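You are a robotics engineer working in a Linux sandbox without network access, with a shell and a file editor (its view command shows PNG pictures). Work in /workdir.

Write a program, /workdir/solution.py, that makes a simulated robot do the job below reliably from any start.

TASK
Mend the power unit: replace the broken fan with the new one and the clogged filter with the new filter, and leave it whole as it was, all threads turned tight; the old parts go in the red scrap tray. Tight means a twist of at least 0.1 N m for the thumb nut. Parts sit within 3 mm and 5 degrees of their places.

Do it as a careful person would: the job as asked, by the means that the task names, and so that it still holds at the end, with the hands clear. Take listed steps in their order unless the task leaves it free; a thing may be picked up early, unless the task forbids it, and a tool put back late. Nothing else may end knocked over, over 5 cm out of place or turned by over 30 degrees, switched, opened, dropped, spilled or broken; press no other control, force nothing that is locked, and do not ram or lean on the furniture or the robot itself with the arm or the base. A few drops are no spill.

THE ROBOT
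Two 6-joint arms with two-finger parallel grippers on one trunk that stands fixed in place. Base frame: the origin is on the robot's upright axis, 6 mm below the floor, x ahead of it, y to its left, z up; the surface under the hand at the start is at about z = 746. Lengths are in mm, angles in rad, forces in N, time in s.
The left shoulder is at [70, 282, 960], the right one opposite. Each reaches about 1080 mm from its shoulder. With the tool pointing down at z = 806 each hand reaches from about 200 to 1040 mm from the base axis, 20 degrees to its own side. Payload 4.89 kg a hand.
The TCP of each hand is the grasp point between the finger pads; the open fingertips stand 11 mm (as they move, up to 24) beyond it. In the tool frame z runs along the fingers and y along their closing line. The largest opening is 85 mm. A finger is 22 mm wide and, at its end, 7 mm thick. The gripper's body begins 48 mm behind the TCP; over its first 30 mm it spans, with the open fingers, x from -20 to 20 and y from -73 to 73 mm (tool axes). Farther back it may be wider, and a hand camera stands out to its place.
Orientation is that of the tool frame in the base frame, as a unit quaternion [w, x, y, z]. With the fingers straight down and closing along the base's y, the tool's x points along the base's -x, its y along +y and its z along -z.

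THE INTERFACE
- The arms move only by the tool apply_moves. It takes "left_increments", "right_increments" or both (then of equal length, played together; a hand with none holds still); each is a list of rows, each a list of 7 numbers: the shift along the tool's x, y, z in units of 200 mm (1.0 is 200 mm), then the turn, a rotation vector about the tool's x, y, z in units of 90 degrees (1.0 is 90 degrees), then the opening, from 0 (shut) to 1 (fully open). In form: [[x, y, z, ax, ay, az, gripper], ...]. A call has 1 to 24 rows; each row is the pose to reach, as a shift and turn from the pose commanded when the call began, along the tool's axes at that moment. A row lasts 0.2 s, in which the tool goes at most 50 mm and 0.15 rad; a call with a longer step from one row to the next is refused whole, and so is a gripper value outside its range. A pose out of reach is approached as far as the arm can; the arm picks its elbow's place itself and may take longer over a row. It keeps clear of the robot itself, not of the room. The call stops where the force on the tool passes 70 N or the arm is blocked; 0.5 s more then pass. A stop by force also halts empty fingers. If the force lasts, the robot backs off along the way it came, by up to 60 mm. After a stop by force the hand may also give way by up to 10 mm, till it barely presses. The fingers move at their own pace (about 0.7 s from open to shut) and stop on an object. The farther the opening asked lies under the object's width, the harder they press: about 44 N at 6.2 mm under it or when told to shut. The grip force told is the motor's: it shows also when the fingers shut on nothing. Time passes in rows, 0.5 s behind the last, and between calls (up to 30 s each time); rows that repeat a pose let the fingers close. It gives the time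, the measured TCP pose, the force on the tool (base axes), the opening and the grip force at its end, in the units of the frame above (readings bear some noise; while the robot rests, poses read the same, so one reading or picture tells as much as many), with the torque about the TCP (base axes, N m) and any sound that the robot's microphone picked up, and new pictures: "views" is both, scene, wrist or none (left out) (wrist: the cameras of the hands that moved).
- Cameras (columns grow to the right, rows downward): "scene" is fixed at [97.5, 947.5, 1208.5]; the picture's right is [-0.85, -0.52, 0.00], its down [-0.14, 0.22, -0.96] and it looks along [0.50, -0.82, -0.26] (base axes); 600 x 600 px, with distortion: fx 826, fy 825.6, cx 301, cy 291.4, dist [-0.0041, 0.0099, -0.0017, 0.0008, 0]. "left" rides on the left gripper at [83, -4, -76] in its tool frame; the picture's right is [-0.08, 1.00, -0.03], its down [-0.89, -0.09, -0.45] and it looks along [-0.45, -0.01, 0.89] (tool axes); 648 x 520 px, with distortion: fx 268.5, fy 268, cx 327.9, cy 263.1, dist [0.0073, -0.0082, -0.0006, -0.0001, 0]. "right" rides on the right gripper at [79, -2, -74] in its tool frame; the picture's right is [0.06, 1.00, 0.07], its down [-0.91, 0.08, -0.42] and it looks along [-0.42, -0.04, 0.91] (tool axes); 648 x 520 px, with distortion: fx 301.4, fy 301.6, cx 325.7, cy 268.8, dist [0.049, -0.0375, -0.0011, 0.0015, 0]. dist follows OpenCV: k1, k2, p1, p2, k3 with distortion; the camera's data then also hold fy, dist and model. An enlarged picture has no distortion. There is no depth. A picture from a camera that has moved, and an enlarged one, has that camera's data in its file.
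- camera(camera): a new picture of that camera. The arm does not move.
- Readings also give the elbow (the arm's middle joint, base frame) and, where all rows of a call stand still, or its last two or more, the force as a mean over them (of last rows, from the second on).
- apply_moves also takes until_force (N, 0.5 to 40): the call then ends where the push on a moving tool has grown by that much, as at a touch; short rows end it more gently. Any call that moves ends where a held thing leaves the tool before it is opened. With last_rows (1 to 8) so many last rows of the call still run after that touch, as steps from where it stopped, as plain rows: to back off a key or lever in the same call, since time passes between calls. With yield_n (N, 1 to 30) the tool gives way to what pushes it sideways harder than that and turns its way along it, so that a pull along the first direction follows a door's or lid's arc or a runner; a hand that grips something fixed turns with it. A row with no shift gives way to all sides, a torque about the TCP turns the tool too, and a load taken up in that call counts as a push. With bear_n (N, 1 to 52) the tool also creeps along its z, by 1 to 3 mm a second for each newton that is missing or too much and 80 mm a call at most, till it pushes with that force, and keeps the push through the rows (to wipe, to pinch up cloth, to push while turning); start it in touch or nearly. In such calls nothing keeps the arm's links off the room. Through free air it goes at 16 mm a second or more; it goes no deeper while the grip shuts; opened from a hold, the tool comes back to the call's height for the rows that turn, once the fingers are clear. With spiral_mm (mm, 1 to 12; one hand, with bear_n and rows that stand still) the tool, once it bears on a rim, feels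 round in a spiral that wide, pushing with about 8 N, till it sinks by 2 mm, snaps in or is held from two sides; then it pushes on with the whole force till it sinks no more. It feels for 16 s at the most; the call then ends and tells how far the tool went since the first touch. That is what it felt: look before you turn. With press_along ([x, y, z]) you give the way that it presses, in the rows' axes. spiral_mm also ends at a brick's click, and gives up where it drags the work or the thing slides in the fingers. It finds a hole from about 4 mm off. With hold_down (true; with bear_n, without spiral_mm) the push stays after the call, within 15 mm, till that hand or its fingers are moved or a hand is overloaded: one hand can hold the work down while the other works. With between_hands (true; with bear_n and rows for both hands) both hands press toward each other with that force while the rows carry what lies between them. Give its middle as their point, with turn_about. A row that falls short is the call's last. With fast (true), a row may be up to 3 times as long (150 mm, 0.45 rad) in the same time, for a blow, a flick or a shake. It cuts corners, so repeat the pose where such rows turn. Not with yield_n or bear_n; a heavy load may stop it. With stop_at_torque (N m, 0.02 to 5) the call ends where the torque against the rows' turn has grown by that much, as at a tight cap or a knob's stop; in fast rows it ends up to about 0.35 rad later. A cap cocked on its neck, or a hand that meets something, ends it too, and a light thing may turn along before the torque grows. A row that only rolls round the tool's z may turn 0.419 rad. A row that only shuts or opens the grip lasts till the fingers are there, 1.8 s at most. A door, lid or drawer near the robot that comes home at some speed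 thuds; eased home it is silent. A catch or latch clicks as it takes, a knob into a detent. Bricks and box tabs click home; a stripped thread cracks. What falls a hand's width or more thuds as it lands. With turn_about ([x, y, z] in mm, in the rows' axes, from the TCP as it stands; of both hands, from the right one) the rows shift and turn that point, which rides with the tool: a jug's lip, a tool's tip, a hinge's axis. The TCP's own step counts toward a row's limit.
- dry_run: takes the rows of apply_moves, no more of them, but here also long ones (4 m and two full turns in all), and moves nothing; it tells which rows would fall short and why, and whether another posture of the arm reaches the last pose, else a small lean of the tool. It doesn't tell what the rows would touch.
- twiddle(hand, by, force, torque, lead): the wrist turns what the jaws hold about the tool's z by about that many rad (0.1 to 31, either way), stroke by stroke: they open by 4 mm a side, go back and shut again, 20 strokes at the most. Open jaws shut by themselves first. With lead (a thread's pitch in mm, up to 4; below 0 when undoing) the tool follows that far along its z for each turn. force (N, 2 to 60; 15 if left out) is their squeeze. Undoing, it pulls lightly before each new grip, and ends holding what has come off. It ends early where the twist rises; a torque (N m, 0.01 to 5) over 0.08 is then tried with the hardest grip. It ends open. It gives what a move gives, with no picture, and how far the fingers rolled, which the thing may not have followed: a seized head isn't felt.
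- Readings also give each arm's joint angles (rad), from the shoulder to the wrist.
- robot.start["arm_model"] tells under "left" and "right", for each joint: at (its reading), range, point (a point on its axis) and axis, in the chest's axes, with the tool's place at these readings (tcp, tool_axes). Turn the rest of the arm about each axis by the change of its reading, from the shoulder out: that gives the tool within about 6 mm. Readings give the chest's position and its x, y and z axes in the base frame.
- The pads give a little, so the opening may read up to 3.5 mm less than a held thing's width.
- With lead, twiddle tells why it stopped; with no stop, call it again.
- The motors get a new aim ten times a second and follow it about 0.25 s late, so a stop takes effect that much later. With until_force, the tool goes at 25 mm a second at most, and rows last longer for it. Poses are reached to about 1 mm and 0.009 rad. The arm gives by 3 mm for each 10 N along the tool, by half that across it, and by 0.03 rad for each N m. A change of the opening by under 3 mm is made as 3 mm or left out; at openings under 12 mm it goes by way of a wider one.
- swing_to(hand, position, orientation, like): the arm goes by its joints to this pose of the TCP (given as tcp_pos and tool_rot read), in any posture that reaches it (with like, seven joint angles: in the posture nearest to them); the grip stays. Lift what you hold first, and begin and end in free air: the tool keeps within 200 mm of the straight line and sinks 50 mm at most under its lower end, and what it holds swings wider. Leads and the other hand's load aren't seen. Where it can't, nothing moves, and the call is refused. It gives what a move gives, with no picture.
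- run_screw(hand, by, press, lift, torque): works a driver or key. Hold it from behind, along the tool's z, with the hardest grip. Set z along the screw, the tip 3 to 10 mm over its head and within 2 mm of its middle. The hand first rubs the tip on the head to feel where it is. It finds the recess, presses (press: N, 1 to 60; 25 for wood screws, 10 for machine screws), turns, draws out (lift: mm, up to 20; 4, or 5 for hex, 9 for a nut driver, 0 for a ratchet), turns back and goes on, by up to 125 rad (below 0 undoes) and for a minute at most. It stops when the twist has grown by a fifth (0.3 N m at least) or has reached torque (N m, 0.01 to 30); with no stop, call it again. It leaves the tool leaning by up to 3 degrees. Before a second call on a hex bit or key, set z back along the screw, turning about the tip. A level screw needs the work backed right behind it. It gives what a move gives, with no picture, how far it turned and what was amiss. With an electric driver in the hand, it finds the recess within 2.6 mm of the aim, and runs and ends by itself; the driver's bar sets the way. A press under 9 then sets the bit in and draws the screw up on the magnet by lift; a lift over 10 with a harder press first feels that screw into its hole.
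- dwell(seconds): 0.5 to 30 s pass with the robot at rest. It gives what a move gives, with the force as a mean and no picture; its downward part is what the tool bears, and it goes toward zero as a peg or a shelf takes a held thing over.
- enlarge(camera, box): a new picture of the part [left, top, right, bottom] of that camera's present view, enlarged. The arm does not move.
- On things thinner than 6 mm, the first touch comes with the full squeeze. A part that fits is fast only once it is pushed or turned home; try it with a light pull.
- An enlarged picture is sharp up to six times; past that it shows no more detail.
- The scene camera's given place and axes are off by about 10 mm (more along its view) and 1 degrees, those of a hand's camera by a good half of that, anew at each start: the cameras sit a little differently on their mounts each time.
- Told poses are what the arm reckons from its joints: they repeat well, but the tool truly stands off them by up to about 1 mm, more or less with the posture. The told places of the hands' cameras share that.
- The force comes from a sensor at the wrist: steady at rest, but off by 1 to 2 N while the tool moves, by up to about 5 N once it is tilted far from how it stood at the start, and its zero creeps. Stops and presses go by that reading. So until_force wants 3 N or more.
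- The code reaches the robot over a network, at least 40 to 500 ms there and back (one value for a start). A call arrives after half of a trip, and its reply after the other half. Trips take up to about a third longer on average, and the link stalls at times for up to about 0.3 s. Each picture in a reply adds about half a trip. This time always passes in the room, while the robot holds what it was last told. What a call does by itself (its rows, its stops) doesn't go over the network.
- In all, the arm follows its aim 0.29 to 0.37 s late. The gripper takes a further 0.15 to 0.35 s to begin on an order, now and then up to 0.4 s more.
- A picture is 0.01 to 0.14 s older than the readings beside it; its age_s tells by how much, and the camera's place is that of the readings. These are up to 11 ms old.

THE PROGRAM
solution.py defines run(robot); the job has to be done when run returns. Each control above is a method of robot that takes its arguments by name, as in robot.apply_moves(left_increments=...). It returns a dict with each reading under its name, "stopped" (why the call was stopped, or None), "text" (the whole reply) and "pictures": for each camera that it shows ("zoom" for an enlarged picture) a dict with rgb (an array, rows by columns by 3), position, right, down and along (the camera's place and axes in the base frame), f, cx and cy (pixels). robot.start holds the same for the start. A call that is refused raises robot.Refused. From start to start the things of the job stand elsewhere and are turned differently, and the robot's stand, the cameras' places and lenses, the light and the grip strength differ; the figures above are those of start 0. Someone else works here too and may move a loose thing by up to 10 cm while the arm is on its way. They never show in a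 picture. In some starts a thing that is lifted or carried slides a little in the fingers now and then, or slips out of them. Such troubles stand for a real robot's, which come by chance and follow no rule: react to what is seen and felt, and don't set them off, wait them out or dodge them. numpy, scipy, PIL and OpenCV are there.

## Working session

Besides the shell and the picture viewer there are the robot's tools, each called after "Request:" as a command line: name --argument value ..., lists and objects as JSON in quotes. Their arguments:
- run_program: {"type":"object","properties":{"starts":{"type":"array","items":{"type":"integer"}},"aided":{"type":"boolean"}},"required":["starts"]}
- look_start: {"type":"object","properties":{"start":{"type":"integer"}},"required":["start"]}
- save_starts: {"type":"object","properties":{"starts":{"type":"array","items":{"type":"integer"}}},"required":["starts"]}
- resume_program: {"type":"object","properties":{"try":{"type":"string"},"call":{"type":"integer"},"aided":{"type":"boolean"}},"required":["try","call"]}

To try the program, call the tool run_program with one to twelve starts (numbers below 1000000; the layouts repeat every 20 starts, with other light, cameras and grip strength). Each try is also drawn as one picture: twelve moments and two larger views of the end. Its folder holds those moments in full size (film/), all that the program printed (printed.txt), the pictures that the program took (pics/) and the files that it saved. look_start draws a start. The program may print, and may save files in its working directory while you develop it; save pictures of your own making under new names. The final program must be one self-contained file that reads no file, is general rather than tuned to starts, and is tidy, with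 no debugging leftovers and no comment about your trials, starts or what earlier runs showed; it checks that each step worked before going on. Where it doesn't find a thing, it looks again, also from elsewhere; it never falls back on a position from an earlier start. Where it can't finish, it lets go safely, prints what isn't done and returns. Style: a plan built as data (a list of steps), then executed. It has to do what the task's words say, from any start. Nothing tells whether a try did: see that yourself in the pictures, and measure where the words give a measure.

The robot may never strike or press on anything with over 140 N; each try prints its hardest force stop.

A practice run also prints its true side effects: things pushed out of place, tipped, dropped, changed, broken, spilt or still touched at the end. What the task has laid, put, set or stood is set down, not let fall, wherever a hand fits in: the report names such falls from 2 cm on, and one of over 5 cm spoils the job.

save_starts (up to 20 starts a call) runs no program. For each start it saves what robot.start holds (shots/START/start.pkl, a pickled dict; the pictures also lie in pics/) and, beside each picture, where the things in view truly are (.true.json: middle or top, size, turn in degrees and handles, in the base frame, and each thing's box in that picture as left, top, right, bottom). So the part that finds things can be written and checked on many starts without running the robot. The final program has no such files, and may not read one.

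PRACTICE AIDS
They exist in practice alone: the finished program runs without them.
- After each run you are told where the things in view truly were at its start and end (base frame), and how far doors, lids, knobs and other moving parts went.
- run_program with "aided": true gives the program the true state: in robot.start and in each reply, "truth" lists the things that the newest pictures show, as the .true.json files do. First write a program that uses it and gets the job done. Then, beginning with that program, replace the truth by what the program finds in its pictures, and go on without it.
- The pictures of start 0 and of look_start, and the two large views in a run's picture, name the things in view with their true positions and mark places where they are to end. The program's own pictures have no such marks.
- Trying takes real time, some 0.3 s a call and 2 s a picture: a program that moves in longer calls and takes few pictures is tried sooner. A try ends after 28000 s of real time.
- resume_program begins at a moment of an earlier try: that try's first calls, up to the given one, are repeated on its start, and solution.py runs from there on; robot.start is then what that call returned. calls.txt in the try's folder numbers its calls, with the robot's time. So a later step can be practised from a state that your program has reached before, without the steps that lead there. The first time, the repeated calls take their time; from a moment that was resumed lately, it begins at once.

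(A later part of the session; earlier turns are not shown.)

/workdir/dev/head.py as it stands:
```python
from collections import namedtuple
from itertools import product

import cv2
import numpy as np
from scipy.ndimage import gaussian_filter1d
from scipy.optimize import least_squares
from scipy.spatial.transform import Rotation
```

```bash
cd /workdir && ls && ls dev && wc -l dev/p*.py dev/x_*.py dev/head.py
```

```text
dev
log.txt
pics
runs
shots
solution.py
start0
base.py
build.sh
data.py
ed.py
fits.py
head.py
lib.py
mont.py
p1_geometry.py
p2_shapes.py
p3_vision.py
p4_fit.py
p5_hand.py
p6_bench.py
p7_job.py
t_cal.py
t_col.py
t_dims.py
t_dims2.py
t_fan.py
t_find.py
t_nut.py
t_reach.py
x_flip.py
x_gather.py
x_land.py
x_log.py
   81 dev/p1_geometry.py
  158 dev/p2_shapes.py
   99 dev/p3_vision.py
  123 dev/p4_fit.py
  181 dev/p5_hand.py
  429 dev/p6_bench.py
  445 dev/p7_job.py
   13 dev/x_flip.py
   67 dev/x_gather.py
   14 dev/x_land.py
   66 dev/x_log.py
    9 dev/head.py
 1685 total
```

```bash
cd /workdir && cat dev/head.py dev/p1_geometry.py dev/p2_shapes.py dev/p3_vision.py
```

```text
from collections import namedtuple
from itertools import product

import cv2
import numpy as np
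from scipy.ndimage import gaussian_filter1d
from scipy.optimize import least_squares
from scipy.spatial.transform import Rotation

# ---------------------------------------------------------------- geometry

UP = np.array([0.0, 0.0, 1.0])


def shift(x=0.0, y=0.0, z=0.0):
    T = np.eye(4)
    T[:3, 3] = x, y, z
    return T


def turn(x=0.0, y=0.0, z=0.0):
    T = np.eye(4)
    T[:3, :3] = Rotation.from_rotvec([x, y, z]).as_matrix()
    return T


DOWN = turn(y=np.pi)


def inverse(T):
    return np.linalg.inv(T)


def moved(T, points):
    return np.asarray(points, float) @ T[:3, :3].T + T[:3, 3]


def norm(v):
    return np.linalg.norm(v, axis=-1)


def rotvec(T):
    return Rotation.from_matrix(T[:3, :3]).as_rotvec()


def wrapped(angle, period=2 * np.pi):
    return (angle + period / 2) % period - period / 2


def yaw_of(T):
    return np.arctan2(T[1, 0] - T[0, 1], T[0, 0] + T[1, 1])


def tilt_of(T):
    return np.arccos(np.clip(T[2, 2], -1, 1))


def level(position, yaw=0.0):
    return shift(*position) @ turn(z=yaw)


def at_height(T, z):
    return shift(z=z - T[2, 3]) @ T


def grid(*axes):
    return np.stack(np.meshgrid(*axes, indexing="ij"), -1).reshape(-1, len(axes)).astype(float)


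def hidden(points, eye, boxes):
    """Which points lie behind one of the boxes (pose, low corner, high corner)."""
    behind = np.zeros(points.shape[:-1], bool)
    for T, low, high in boxes:
        start = moved(inverse(T), points)
        way = moved(inverse(T), eye) - start + 1e-9
        a, b = (low - start) / way, (high - start) / way
        enter, leave = np.minimum(a, b).max(-1), np.maximum(a, b).min(-1)
        behind |= (enter < leave) & (leave > 0) & (enter < 1)
    return behind


def clearance(points, boxes):
    """Each point's distance from the nearest box; below zero inside one."""
    gaps = []
    for T, low, high in boxes:
        local = moved(inverse(T), points)
        outside = np.maximum(low - local, local - high)
        gaps.append(norm(np.maximum(outside, 0)) + np.minimum(outside.max(1), 0))
    return np.min(gaps, 0)

# ---------------------------------------------------------------- shapes

def edges(points, tangents, face, other_face, contour=False):
    """Edge samples: place, direction, the normals of the two faces that meet there, and
    whether the edge shows only as an outline."""
    columns = [np.broadcast_to(c, np.shape(points)) for c in (points, tangents, face, other_face)]
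    return np.column_stack([*columns, np.full(len(points), contour)])


def line(a, b, face=UP, other_face=UP, spacing=2.5, contour=False):
    a, b = np.array(a, float), np.array(b, float)
    n = max(2, round(norm(b - a) / spacing))
    points = a + np.outer((np.arange(n) + 0.5) / n, b - a)
    return edges(points, (b - a) / norm(b - a), face, other_face, contour)


def outward(angles):
    return np.stack([np.cos(angles), np.sin(angles), np.zeros_like(angles)], -1)


def circle(middle, radius, n, face=UP, solid=False):
    """A circle on a level face; `solid` where it is the end of a cylinder."""
    out = outward((np.arange(n) + 0.5) * 2 * np.pi / n)
    return edges(middle + radius * out, np.cross(UP, out), face, out if solid else face)


def corners_of(x0, x1, y0, y1, z):
    points = np.array([[x0, y0, z], [x1, y0, z], [x1, y1, z], [x0, y1, z]], float)
    return list(zip(points, np.roll(points, -1, 0)))


def rectangle(x0, x1, y0, y1, z):
    return np.vstack([line(a, b) for a, b in corners_of(x0, x1, y0, y1, z)])


def block(x0, x1, y0, y1, height, spacing=2.5, foot=True):
    parts = []
    for a, b in corners_of(x0, x1, y0, y1, 0):
        side = np.cross(b - a, UP) / norm(b - a)
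        parts.append(line(a + height * UP, b + height * UP, UP, side, spacing))
        if foot:
            parts.append(line(a, b, -UP, side, spacing))
            parts.append(line(a, a + height * UP, side, np.cross(side, UP), 2 * spacing, True))
    return np.vstack(parts)


class Shape:
    """What a thing looks like: its edges, its coloured spots, and boxes that it fills."""

    def __init__(self, edge_list, spots=(), boxes=()):
        self.edges = np.vstack(edge_list)
        self.spots = [(tint, np.array(points, float)) for tint, points in spots]
        self.boxes = [(np.array(low, float), np.array(high, float)) for low, high in boxes]

    def changed(self, scale=1.0, offset=(0, 0, 0)):
        rows = self.edges.copy()
        rows[:, :3] = rows[:, :3] * scale + offset
        return Shape([rows], [(tint, p * scale + offset) for tint, p in self.spots],
                     [(a * scale + offset, b * scale + offset) for a, b in self.boxes])

    def __add__(self, other):
        return Shape([self.edges, other.edges], self.spots + other.spots, self.boxes + other.boxes)

    def solids(self, pose):
        return [(pose, low + 0.3, high - 0.3) for low, high in self.boxes]

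    def facing(self, pose, eye):
        """Which edge samples are turned toward the eye."""
        way = moved(inverse(pose), eye) - self.edges[:, :3]
        way /= norm(way)[:, None]
        a, b = (way * self.edges[:, 6:9]).sum(1), (way * self.edges[:, 9:12]).sum(1)
        across = abs((way * self.edges[:, 3:6]).sum(1)) < 0.97
        return np.where(self.edges[:, 12] > 0, a * b < 0, np.maximum(a, b) > 0.1) & across

    def visible(self, pose, view):
        seen = view.sees(moved(pose, self.edges[:, :3]), self.solids(pose))
        return np.flatnonzero(self.facing(pose, view.eye) & seen)


# Proportions of the power unit, for plates 40 wide; the true scale is measured. A part's origin
# is the middle of its underside. The unit's origin is on the table under the middle of the fan.
PLATE_WIDTH, HOLE_OFFSET, FAN_HEIGHT, PLATE_HEIGHT = 40.0, 16.0, 16.0, 6.4
NUT_WIDTH, NUT_HEIGHT, NUT_COLLAR = 12.5, 12.0, 2.35
CASE, CASE_HEIGHT, STUD_TOP = (-33.6, 71.9, -36.75, 36.75), 47.2, 83.2
STUDS = (-HOLE_OFFSET, -HOLE_OFFSET), (HOLE_OFFSET, HOLE_OFFSET)
STACK_TOP = CASE_HEIGHT + FAN_HEIGHT + 2 * PLATE_HEIGHT
USUAL_SCALE = 1.2


def ring(radius, z, n=8):
    return circle([0, 0, z], radius, n)[:, :3]


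def hole_places(z):
    return grid([-HOLE_OFFSET, HOLE_OFFSET], [-HOLE_OFFSET, HOLE_OFFSET], [z])


def plate_shape(height, tint):
    half = PLATE_WIDTH / 2
    places = hole_places(height)
    rim = np.vstack([grid([-18.5, 18.5], [-11, 11], [height]),
                     grid([-11, 11], [-18.5, 18.5], [height])])
    return Shape([block(-half, half, -half, half, height), *(circle(p, 1.84, 12) for p in places)],
                 [(tint, rim)])


def fan_shape(frame, blades, hub):
    top = FAN_HEIGHT
    return plate_shape(top, frame) + Shape(
        [circle([0, 0, top + 0.22], 7.22, 24), circle([0, 0, top], 18.3, 24)],
        [(hub, ring(4, top)), (blades, ring(11, top - 3))])


def filter_shape(tint):
    top = PLATE_HEIGHT
    shape = plate_shape(top, tint)
    fleece = np.vstack([ring(4, top), ring(11, top)])
    return Shape([shape.edges], [*shape.spots, (tint, fleece), ("pit", hole_places(top))])


def guard_shape():
    top = PLATE_HEIGHT
    rings = [circle([0, 0, top], radius + side * 0.73, n)
             for radius, n in ((3.8, 4), (8.6, 12), (13.4, 16)) for side in (-1, 1)]
    spokes = [edges(grid(*order, [top]), way, UP, UP)
              for along, across in [((-15.6, -11, -6.2, 6.2, 11, 15.6), (-0.8, 0.8))]
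              for order, way in (((along, across), [1, 0, 0]), ((across, along), [0, 1, 0]))]
    return plate_shape(top, "orange") + Shape([*rings, *spokes, circle([0, 0, top], 17.42, 24)])


def nut_shape():
    radius, foot, top = NUT_WIDTH / 2, NUT_COLLAR, NUT_HEIGHT
    angles = np.arange(36) * np.pi / 18
    flanks = [line(radius * out + foot * UP, radius * out + top * UP, a, b, contour=True)
              for out, a, b in zip(*(outward(angles + k * np.pi / 36) for k in (0, -1, 1)))]
    ends = [circle([0, 0, foot], radius, 28, -UP, solid=True), circle([0, 0, 0], 1.7, 14, -UP),
            circle([0, 0, top], radius, 28, UP, solid=True), circle([0, 0, top], 1.7, 14)]
    return Shape(flanks + ends, [("yellow", np.vstack([ring(4, top - 1), ring(4, top / 2)]))])


def unit_shape(stack_top):
    """The case with its labels; what is stacked on it only hides things."""
    top, (x0, x1, y0, y1), half = CASE_HEIGHT, CASE, PLATE_WIDTH / 2 + 1
    labels = [rectangle(28.8, 67.2, *span, top + 0.35) for span in ((-8, 27.2), (-30.4, -14.4))]
    vent = [circle([0, 0, top], 17.6, 32)] if stack_top <= top else []
    return Shape([block(*CASE, top, spacing=4, foot=False), *labels, *vent],
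                 [("yellow", grid(np.arange(33, 67, 6), [-27, -18], [top + 1]))],
                 [([x0, y0, 0], [x1, y1, top]), ([-half, -half, 0], [half, half, stack_top])])


def whole_unit_shape():
    shape = unit_shape(STACK_TOP - PLATE_HEIGHT - 1)
    shape += guard_shape().changed(offset=[0, 0, STACK_TOP - PLATE_HEIGHT])
    nut = Shape([nut_shape().edges], boxes=[([-4.6, -4.6, 0], [4.6, 4.6, NUT_HEIGHT])])
    for stud in STUDS:
        shape += nut.changed(offset=[*stud, STACK_TOP + 0.4])
    return shape

# ---------------------------------------------------------------- pictures

def camera_pose(picture):
    T = shift(*picture["position"])
    axes = np.array([picture["right"], picture["down"], picture["along"]]).T
    T[:3, :3] = Rotation.from_matrix(axes).as_matrix()
    return T


def ramp(x, zero, one):
    return np.clip((x - zero) / (one - zero), 0, 1)


class View:
    """A hand camera's picture, with the boxes that stand in its way."""

    def __init__(self, picture, correction, blinds):
        self.rgb = np.asarray(picture["rgb"], np.float32)
        self.told = camera_pose(picture)
        self.pose = self.told @ correction
        self.blinds = blinds
        self.focal = np.array([picture["f"], picture.get("fy", picture["f"])])
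        self.middle = np.array([picture["cx"], picture["cy"]])
        self.dist = picture.get("dist")
        pixels = self.rgb[::4, ::4].reshape(-1, 3)
        top = pixels.max(1)
        plain = (pixels.min(1) > 0.65 * top) & (top > 0.6 * np.percentile(top, 80))
        self.grey = np.median(pixels[plain], 0) if plain.mean() > 0.2 else np.full(3, pixels.mean())

    @property
    def eye(self):
        return self.pose[:3, 3]

    def pixel_size(self, point):
        return max((point - self.eye) @ self.pose[:3, 2], 20.0) / self.focal[0]

    def project(self, points):
        c = (points - self.eye) @ self.pose[:3, :3]
        xy = np.clip(c[..., :2] / np.maximum(c[..., 2:], 1.0), -50, 50)
        if self.dist is not None:
            k1, k2, p1, p2, k3 = self.dist
            x, y = xy[..., 0], xy[..., 1]
            r2 = np.minimum(x * x + y * y, 2.0)
            gain = 1 + r2 * (k1 + r2 * (k2 + r2 * k3))
            xy = np.stack([x * gain + 2 * p1 * x * y + p2 * (r2 + 2 * x * x),
                           y * gain + 2 * p2 * x * y + p1 * (r2 + 2 * y * y)], -1)
        return xy * self.focal + self.middle

    def colours(self, points):
        uv = self.project(points).astype(np.float32).reshape(len(points), -1, 2)
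        rgb = cv2.remap(self.rgb, uv, None, cv2.INTER_LINEAR, borderMode=cv2.BORDER_REPLICATE)
        return rgb.reshape(points.shape)

    def sees(self, points, boxes=()):
        uv = self.project(points)
        seen = ((uv > 3) & (uv < np.array(self.rgb.shape[1::-1]) - 4)).all(-1)
        return seen & ~hidden(points, self.eye, [*self.blinds, *boxes])

    def tints(self, rgb):
        """How well each pixel of an image fits each named colour, from 0 to 1."""
        hsv = cv2.cvtColor((rgb / self.grey).astype(np.float32), cv2.COLOR_RGB2HSV)
        hue, full, bright = np.moveaxis(hsv, -1, 0)
        around = cv2.morphologyEx(bright, cv2.MORPH_CLOSE, np.ones((7, 7), np.uint8))
        sunk = cv2.dilate(1 - bright / (around + 0.01), np.ones((3, 3), np.uint8))

        def near(middle, width):
            return ramp(abs(wrapped(hue - middle, 360)), width + 8, width)

        return {
            "red": near(-2, 22) * ramp(full, 0.25, 0.45) * ramp(bright, 0.25, 0.45),
            "orange": near(20, 20) * ramp(full, 0.3, 0.5) * ramp(bright, 0.4, 0.65),
            "yellow": near(46, 20) * ramp(full, 0.2, 0.45),
            "blue": near(220, 30) * ramp(full, 0.25, 0.45),
            "brown": near(32, 28) * ramp(full, 0.1, 0.2) * ramp(full, 0.8, 0.65),
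            "black": ramp(bright, 0.7, 0.5),
            "white": ramp(bright, 0.75, 1.1) * ramp(full, 0.4, 0.25),
            "pit": ramp(sunk, 0.08, 0.25),
        }

    def from_above(self, middle, half, step):
        """The level plane through a point: its grid of places and their colours."""
        n = int(half / step)
        line = np.arange(-n, n + 1) * step
        places = (grid(line, line, [0]) + middle).reshape(len(line), len(line), 3)
        corners = grid([-step / 4, step / 4], [-step / 4, step / 4], [0])
        return places, np.mean([self.colours(places + c) for c in corners], 0)

    def patches(self, tint, height, smallest, largest):
        """The patches of a colour with an area (mm2) in this range, each as its places (x, y)
        at a height, the nearest one first."""
        step = 1.5
        places, image = self.from_above(np.array([self.eye[0] + 80, self.eye[1], height]), 330, step)
        mask = ((self.tints(image)[tint] > 0.4) & self.sees(places)).astype(np.uint8)
        mask = cv2.morphologyEx(mask, cv2.MORPH_CLOSE, np.ones((3, 3), np.uint8))
        outlines = cv2.findContours(mask, cv2.RETR_EXTERNAL, cv2.CHAIN_APPROX_NONE)[0]
        found = [places[cv2.drawContours(0 * mask, [outline], 0, 1, -1) > 0][:, :2] for outline in outlines
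                 if smallest < cv2.contourArea(outline) * step ** 2 < largest]
        return sorted(found, key=lambda patch: norm(patch.mean(0) - self.eye[:2]))
```

```bash
cd /workdir && cat dev/p4_fit.py dev/p5_hand.py
```

```text
# ---------------------------------------------------------------- fitting shapes to pictures

Match = namedtuple("Match", "index planes offsets found")


def match_edges(view, shape, pose, reach):
    """Looks across each visible edge sample, `reach` mm either way, for an edge in the picture.
    Each one found is given as the normal of the plane that it spans with the eye."""
    index = shape.visible(pose, view)
    if not len(index):
        return Match(index, np.zeros((0, 3)), np.zeros(0), np.zeros(0, bool))
    points = moved(pose, shape.edges[index, :3])
    tangents = shape.edges[index, 3:6] @ pose[:3, :3].T
    across = np.cross(points - view.eye, tangents)
    across /= norm(across)[:, None]
    pixel = view.pixel_size(points.mean(0))
    reach = max(reach, 2.5 * pixel)
    steps = np.arange(-int(2 * reach / pixel) - 7, int(2 * reach / pixel) + 8) * pixel / 2
    lines = points[:, None] + steps[:, None] * across[:, None]
    profile = np.mean([view.colours(lines + k * pixel * tangents[:, None])
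                       for k in range(-2, 3)], 0)
    slope = norm(gaussian_filter1d(profile, 2.0, axis=1, order=1))[:, 6:-6]
    steps = steps[7:-7]
    before, here, after = slope[:, :-2], slope[:, 1:-1], slope[:, 2:]
    contrast = here / (profile[:, 7:-7].mean(2) + 80)
    merit = np.where((here >= before) & (here > after) & (contrast > 0.005),
                     np.sqrt(np.minimum(contrast, 0.06)), 0) * np.exp(-(steps / reach) ** 2)
    best = np.arange(len(index)), merit.argmax(1)
    bend = np.maximum(2 * here[best] - before[best] - after[best], 1e-6)
    offsets = steps[best[1]] + np.clip((after[best] - before[best]) / bend, -1, 1) * pixel / 4
    planes = np.cross(points + offsets[:, None] * across - view.eye, tangents)
    return Match(index, planes / norm(planes)[:, None], offsets, merit[best] > 0)


def within(shifts, turns, frame=np.eye(4)):
    """The stiffness of a pose that may be off by so much along and about a frame's axes."""
    axes = np.kron(np.eye(2), frame[:3, :3])
    return axes @ np.diag(1 / np.array([*shifts, *turns], float) ** 2) @ axes.T


FLAT = within((5, 5, 0.05), (0.001, 0.001, 0.1))
FREE = within((8, 8, 8), (0.2, 0.2, 0.2))
UPRIGHT = within((20, 20, 20), (0.04, 0.04, 0.1))


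def refine(view, shape, pose, stiffness, reaches=(2.0, 1.4, 0.9, 0.6, 0.4, 0.4)):
    """Moves a shape onto the picture's edges. Gives its pose and the share of its edges seen."""
    pose, change = pose.copy(), np.zeros(6)
    for reach in reaches:
        match = match_edges(view, shape, pose, reach)
        planes, model = match.planes[match.found], shape.edges[match.index[match.found], :3]
        spread = max(reach / 3, 0.5 * view.pixel_size(pose[:3, 3]))
        for _ in range(4):
            points = moved(pose, model)
            errors = ((points - view.eye) * planes).sum(1)
            J = np.hstack([planes, np.cross(points - pose[:3, 3], planes)])
            weighted = J.T / (spread ** 2 + errors ** 2) / 4
            step = -np.linalg.solve(weighted @ J + stiffness, weighted @ errors + stiffness @ change)
            change += step
            pose[:3, :3] = turn(*step[3:])[:3, :3] @ pose[:3, :3]
            pose[:3, 3] += step[:3]
    match = match_edges(view, shape, pose, reaches[-1])
    close = match.found & (abs(match.offsets) < max(0.25, view.pixel_size(pose[:3, 3])))
    return pose, close.sum() / max(len(close), 0.5 * shape.facing(pose, view.eye).sum(), 1)


def edge_maps(image):
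    """For each of eight directions, how near each pixel is to an edge that runs across it."""
    image = cv2.GaussianBlur(image, (0, 0), 0.7)
    gx, gy = (g / (image.mean(2, keepdims=True) + 80) for g in np.gradient(image, axis=(0, 1)))
    slopes = [norm(gx * np.cos(a) + gy * np.sin(a)) for a in np.arange(8) * np.pi / 8]
    maps = []
    for k in range(8):
        own = np.maximum(slopes[k] - 1.5 * slopes[k - 4] - 0.004, 0).astype(np.float32)
        near = cv2.dilate(own / (own + 0.02), np.ones((3, 3), np.uint8))
        maps.append(cv2.GaussianBlur(near, (0, 0), 0.8))
    return [m - 0.5 * maps[k - 4] - 0.5 * cv2.blur(m, (21, 21)) for k, m in enumerate(maps)]


def search(view, guesses, radius, step):
    """Slides each (shape, pose) sideways over the picture, by up to `radius` mm. Gives, best
    first, the (merit, shape, pose) at which edges and colours agree with it."""
    shape, pose = guesses[0]
    middle = moved(pose, np.median(shape.edges[shape.facing(pose, view.eye), :3], 0))

    def flattened(points):
        rays = points - view.eye
        return (view.eye + rays * ((middle[2] - view.eye[2]) / rays[:, 2:]) - middle)[:, :2] / step

    n = int(radius / step)
    rim = int(max(abs(flattened(moved(T, s.edges[:, :3]))).max() for s, T in guesses) + 16 / step)
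    places, image = view.from_above(middle, (n + rim + 0.5) * step, step)
    seen = view.sees(places)
    directions = [m * seen for m in edge_maps(image)]
    tints = {name: np.where(seen, m, 0.4).astype(np.float32)
             for name, m in view.tints(image).items()}

    def slid(maps, points):
        total = np.zeros((2 * n + 1, 2 * n + 1), np.float32)
        for layer, (i, j) in zip(maps, np.clip(np.rint(points).astype(int) + rim, 0, 2 * rim)):
            total += layer[i:i + 2 * n + 1, j:j + 2 * n + 1]
        return total / max(len(points), 1)

    results = []
    for shape, pose in guesses:
        rows = shape.edges[shape.facing(pose, view.eye)]
        rows = rows[~hidden(moved(pose, rows[:, :3]), view.eye, shape.solids(pose))]
        rows = rows[::1 + len(rows) // 200]
        points = flattened(moved(pose, rows[:, :3]))
        dx, dy = (flattened(moved(pose, rows[:, :3] + rows[:, 3:6])) - points).T
        ways = np.rint(np.arctan2(dx, -dy) * 8 / np.pi).astype(int) % 8
        merit = slid([directions[k] for k in ways], points)
        for tint, spots in shape.spots:
            spots = moved(pose, spots)
            spots = spots[~hidden(spots, view.eye, shape.solids(pose))]
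            if len(spots):
                merit *= 0.2 + 0.8 * ramp(slid([tints[tint]] * len(spots), flattened(spots)), 0, 0.7)
        for _ in range(1 if radius < 40 else 4):
            i, j = np.unravel_index(merit.argmax(), merit.shape)
            results.append((float(merit[i, j]), shape, shift((i - n) * step, (j - n) * step) @ pose))
            cv2.circle(merit, (int(j), int(i)), int(15 / step), -1.0, -1)
    return sorted(results, key=lambda result: -result[0])

# ---------------------------------------------------------------- the hands

class Trouble(Exception):
    """Something didn't go as meant; the step may be tried again."""


FULL_OPENING = 85.0
SMALLEST_TURN = 0.008


def tip_depth(opening):
    """How far the fingertips stand beyond the TCP."""
    return float(np.interp(opening, [0, 15, 30, 47, 60, 73, 85],
                           [24.6, 24.7, 24.0, 22.1, 19.7, 16.1, 11.5]))


def heading(tool):
    """The tool's turn about the upright; 0 with the camera toward the robot."""
    return yaw_of(tool @ DOWN)


class Hand:
    def __init__(self, robot, name, side):
        self.robot, self.name, self.side = robot, name, side
        self.read(robot.start)
        self.opening = min(self.width, FULL_OPENING)
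        self.shoulder = np.add(robot.start["chest position"],
                               robot.start["arm_model"][name]["point"][0])
        self.lens = robot.start["pictures"][name]
        self.mount = inverse(self.pose) @ camera_pose(self.lens)
        self.correction = np.eye(4)
        self.table = None
        self.load, self.load_in_tool, self.first_hold = None, None, None

    def read(self, reply):
        w, x, y, z = reply[f"{self.name}_tool_rot"]
        self.pose = shift(*reply[f"{self.name}_tcp_pos"])
        self.pose[:3, :3] = Rotation.from_quat([x, y, z, w]).as_matrix()
        self.width = reply[f"{self.name}_grip_width"]
        self.squeeze = reply[f"{self.name}_grip_force"]
        joints = reply[f"{self.name}_joint angles"]
        wound = self.side * (joints[-1] - joints[0])
        self.yaw = wound + wrapped(heading(self.pose) - wound)
        return reply["stopped"]

    @property
    def position(self):
        return self.pose[:3, 3]

    def wrist(self, tool):
        """Where the forearm ends with the tool at this pose: how far out and up from the shoulder."""
        wrist = tool[:3, 3] - 242 * tool[:3, 2] - self.shoulder
        swing = np.arcsin(min(1, 133.5 / norm(wrist[:2])))
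        out = outward(np.arctan2(wrist[1], wrist[0]) + self.side * swing)
        link = np.cross(tool[:3, 2], np.cross(UP, out))
        wrist = wrist - 100 * link / norm(link)
        return wrist @ out, wrist[2]

    def spare_reach(self, tool):
        """How many mm the arm is short of full stretch with the tool at this pose."""
        return 817 - np.hypot(*self.wrist(tool))

    def within_reach(self, tool):
        while self.spare_reach(tool) < 8:
            way = (self.shoulder - tool[:3, 3])[:2]
            tool = shift(*(2 * way / norm(way))) @ tool
        return tool

    def outline(self, opening):
        """Points on the outside of the fingers, and on that of body and camera, in the tool frame."""
        tip, half = tip_depth(opening), opening / 2
        profile = np.array([(11, half, tip), (11, half + 7, tip), (11, half + 15, tip - 15),
                            (14, half + 18, tip - 33), (18, half + 32, tip - 48), (20, 73, -50)])
        sections = np.linspace(profile[:-1], profile[1:], 3, endpoint=False).reshape(-1, 1, 3)
        fingers = (sections * grid([-1, 0, 1], [-1, 1], [1])).reshape(-1, 3)
        body = [grid([-20, 20], [-73, 0, 73], [-50, -78]), *(ring(45, z) for z in range(-285, -84, 40)),
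                moved(self.mount @ self.correction, grid([-22, 0, 22], [-22, 0, 22], [-35, 10]))]
        return fingers, np.vstack(body)

    def blinds(self):
        """The boxes of the hand and its load that hide things from its camera."""
        tip, half = tip_depth(self.width), self.width / 2
        finger = [([-12, half - 0.3, -50], [12, half + 9, tip + 1]),
                  ([-14, half + 6, -50], [14, half + 20, tip - 10]),
                  ([-20, half - 2, -80], [20, 75, tip - 42]),
                  ([-20, 0, -80], [20, 75, -32])]
        return [(self.pose @ turn(z=angle), np.array(low), np.array(high))
                for angle in (0, np.pi) for low, high in finger]

    def play(self, poses, **options):
        """Runs through tool poses. Gives the reason of a stop, or None."""
        steps = [inverse(self.pose) @ pose for pose in poses]
        rows = [[*(step[:3, 3] / 200).tolist(), *(rotvec(step) / (np.pi / 2)).tolist(),
                 float(self.opening / FULL_OPENING)] for step in steps]
        stopped = self.read(self.robot.apply_moves(**{f"{self.name}_increments": rows}, **options))
        if self.load:
            thing = self.load
            thing.pose = self.pose @ self.load_in_tool
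            if self.squeeze < 3 or self.width < self.opening + 1:
                self.load, thing.lost = None, True
                raise Trouble(f"the {thing.name} slipped out of the fingers")
        return stopped

    def move(self, goal, pace=40.0, touch=None):
        """Goes straight to a pose at `pace` mm a row. With `touch` (N) it stops at a touch, and
        tells whether it did. A small step to the side is taken first: it comes out truer so."""
        options = {"until_force": touch} if touch else {}
        for _ in range(12):
            lean, last_lean = (rotvec(turn(z=-heading(T)) @ T @ DOWN) for T in (self.pose, goal))
            way, swing, bend = goal[:3, 3] - self.position, heading(goal) - self.yaw, last_lean - lean
            if abs(wrapped(swing)) < 0.2:
                swing = wrapped(swing)
            if np.hypot(swing, norm(bend)) < SMALLEST_TURN:
                swing, bend = 0.0, 0 * bend
            side = way * [1, 1, 0] * (norm(way[:2]) < 2.5)
            n = int(max(norm(way) / pace, (abs(swing) + norm(bend)) / 0.14)) + 1
            shares = [min(k / n, 1) for k in range(1, min(n + (not touch), 24) + 1)]
            stopped = self.play([level(self.position + side + t * (way - side), self.yaw + t * swing)
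                                 @ turn(*(lean + t * bend)) @ DOWN for t in shares], **options)
            if stopped and not touch:
                raise Trouble(stopped)
            if stopped or shares[-1] == 1:
                break
        if not stopped and norm(goal[:3, 3] - self.position) > 6:
            raise Trouble(f"the {self.name} hand fell short of its aim")
        return bool(stopped)

    def creep(self, goal):
        """Goes slowly to a pose, along a way that should be free."""
        if self.move(goal, pace=10, touch=7):
            raise Trouble(f"something is in the way of the {self.name} hand")

    def set_opening(self, opening):
        self.opening = float(np.clip(opening, 0, FULL_OPENING))
        self.play([self.pose] * 4)

    def close_on(self, width):
        """Grips something of this width, and tells whether it is there."""
        self.set_opening(width - 6)
        return self.squeeze > 5 and -3.6 < self.width - width < 2.5

    def take(self, thing):
        self.load, self.load_in_tool = thing, inverse(self.pose) @ thing.pose
        self.first_hold = self.load_in_tool

    def slide(self):
        """By how many mm and rad the load has moved in the fingers since it was taken."""
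        change = inverse(self.first_hold) @ self.load_in_tool
        return norm(change[:3, 3]), tilt_of(change)

    def open_if_empty(self):
        """Lets empty fingers open wide during the next move."""
        if not self.load:
            self.opening = FULL_OPENING

    def let_go(self):
        self.load = None
        self.set_opening(self.width + 10)

    def twiddle(self, **options):
        self.load = None
        stopped = self.read(self.robot.twiddle(hand=self.name, **options))
        self.opening = max(0.0, self.width - 6) if self.squeeze > 5 else self.width
        return stopped or ""

    def view(self, picture, subject):
        in_the_way = [self.load.box()] if self.load not in (None, subject) else []
        return View(picture, self.correction, self.blinds() + in_the_way)

    def look(self):
        return self.view(self.robot.camera(camera=self.name)["pictures"][self.name], None)

    def zoom(self, point, radius, subject=None):
        """An enlarged view of what lies within `radius` of a point."""
        x, y, z = moved(inverse(self.pose @ self.mount @ self.correction), point)
        z, f, size = max(z, 20.0), self.lens["f"], np.array(self.lens["rgb"].shape[1::-1])
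        half = size * np.clip(radius * f * norm([x, y, z]) / z ** 2 / size[1], 1 / 12, 1 / 2)
        middle = np.clip([self.lens["cx"] + f * x / z, self.lens["cy"] + f * y / z], half, size - half)
        box = [int(round(edge)) for edge in (*(middle - half), *(middle + half))]
        return self.view(self.robot.enlarge(camera=self.name, box=box)["pictures"]["zoom"], subject)
```

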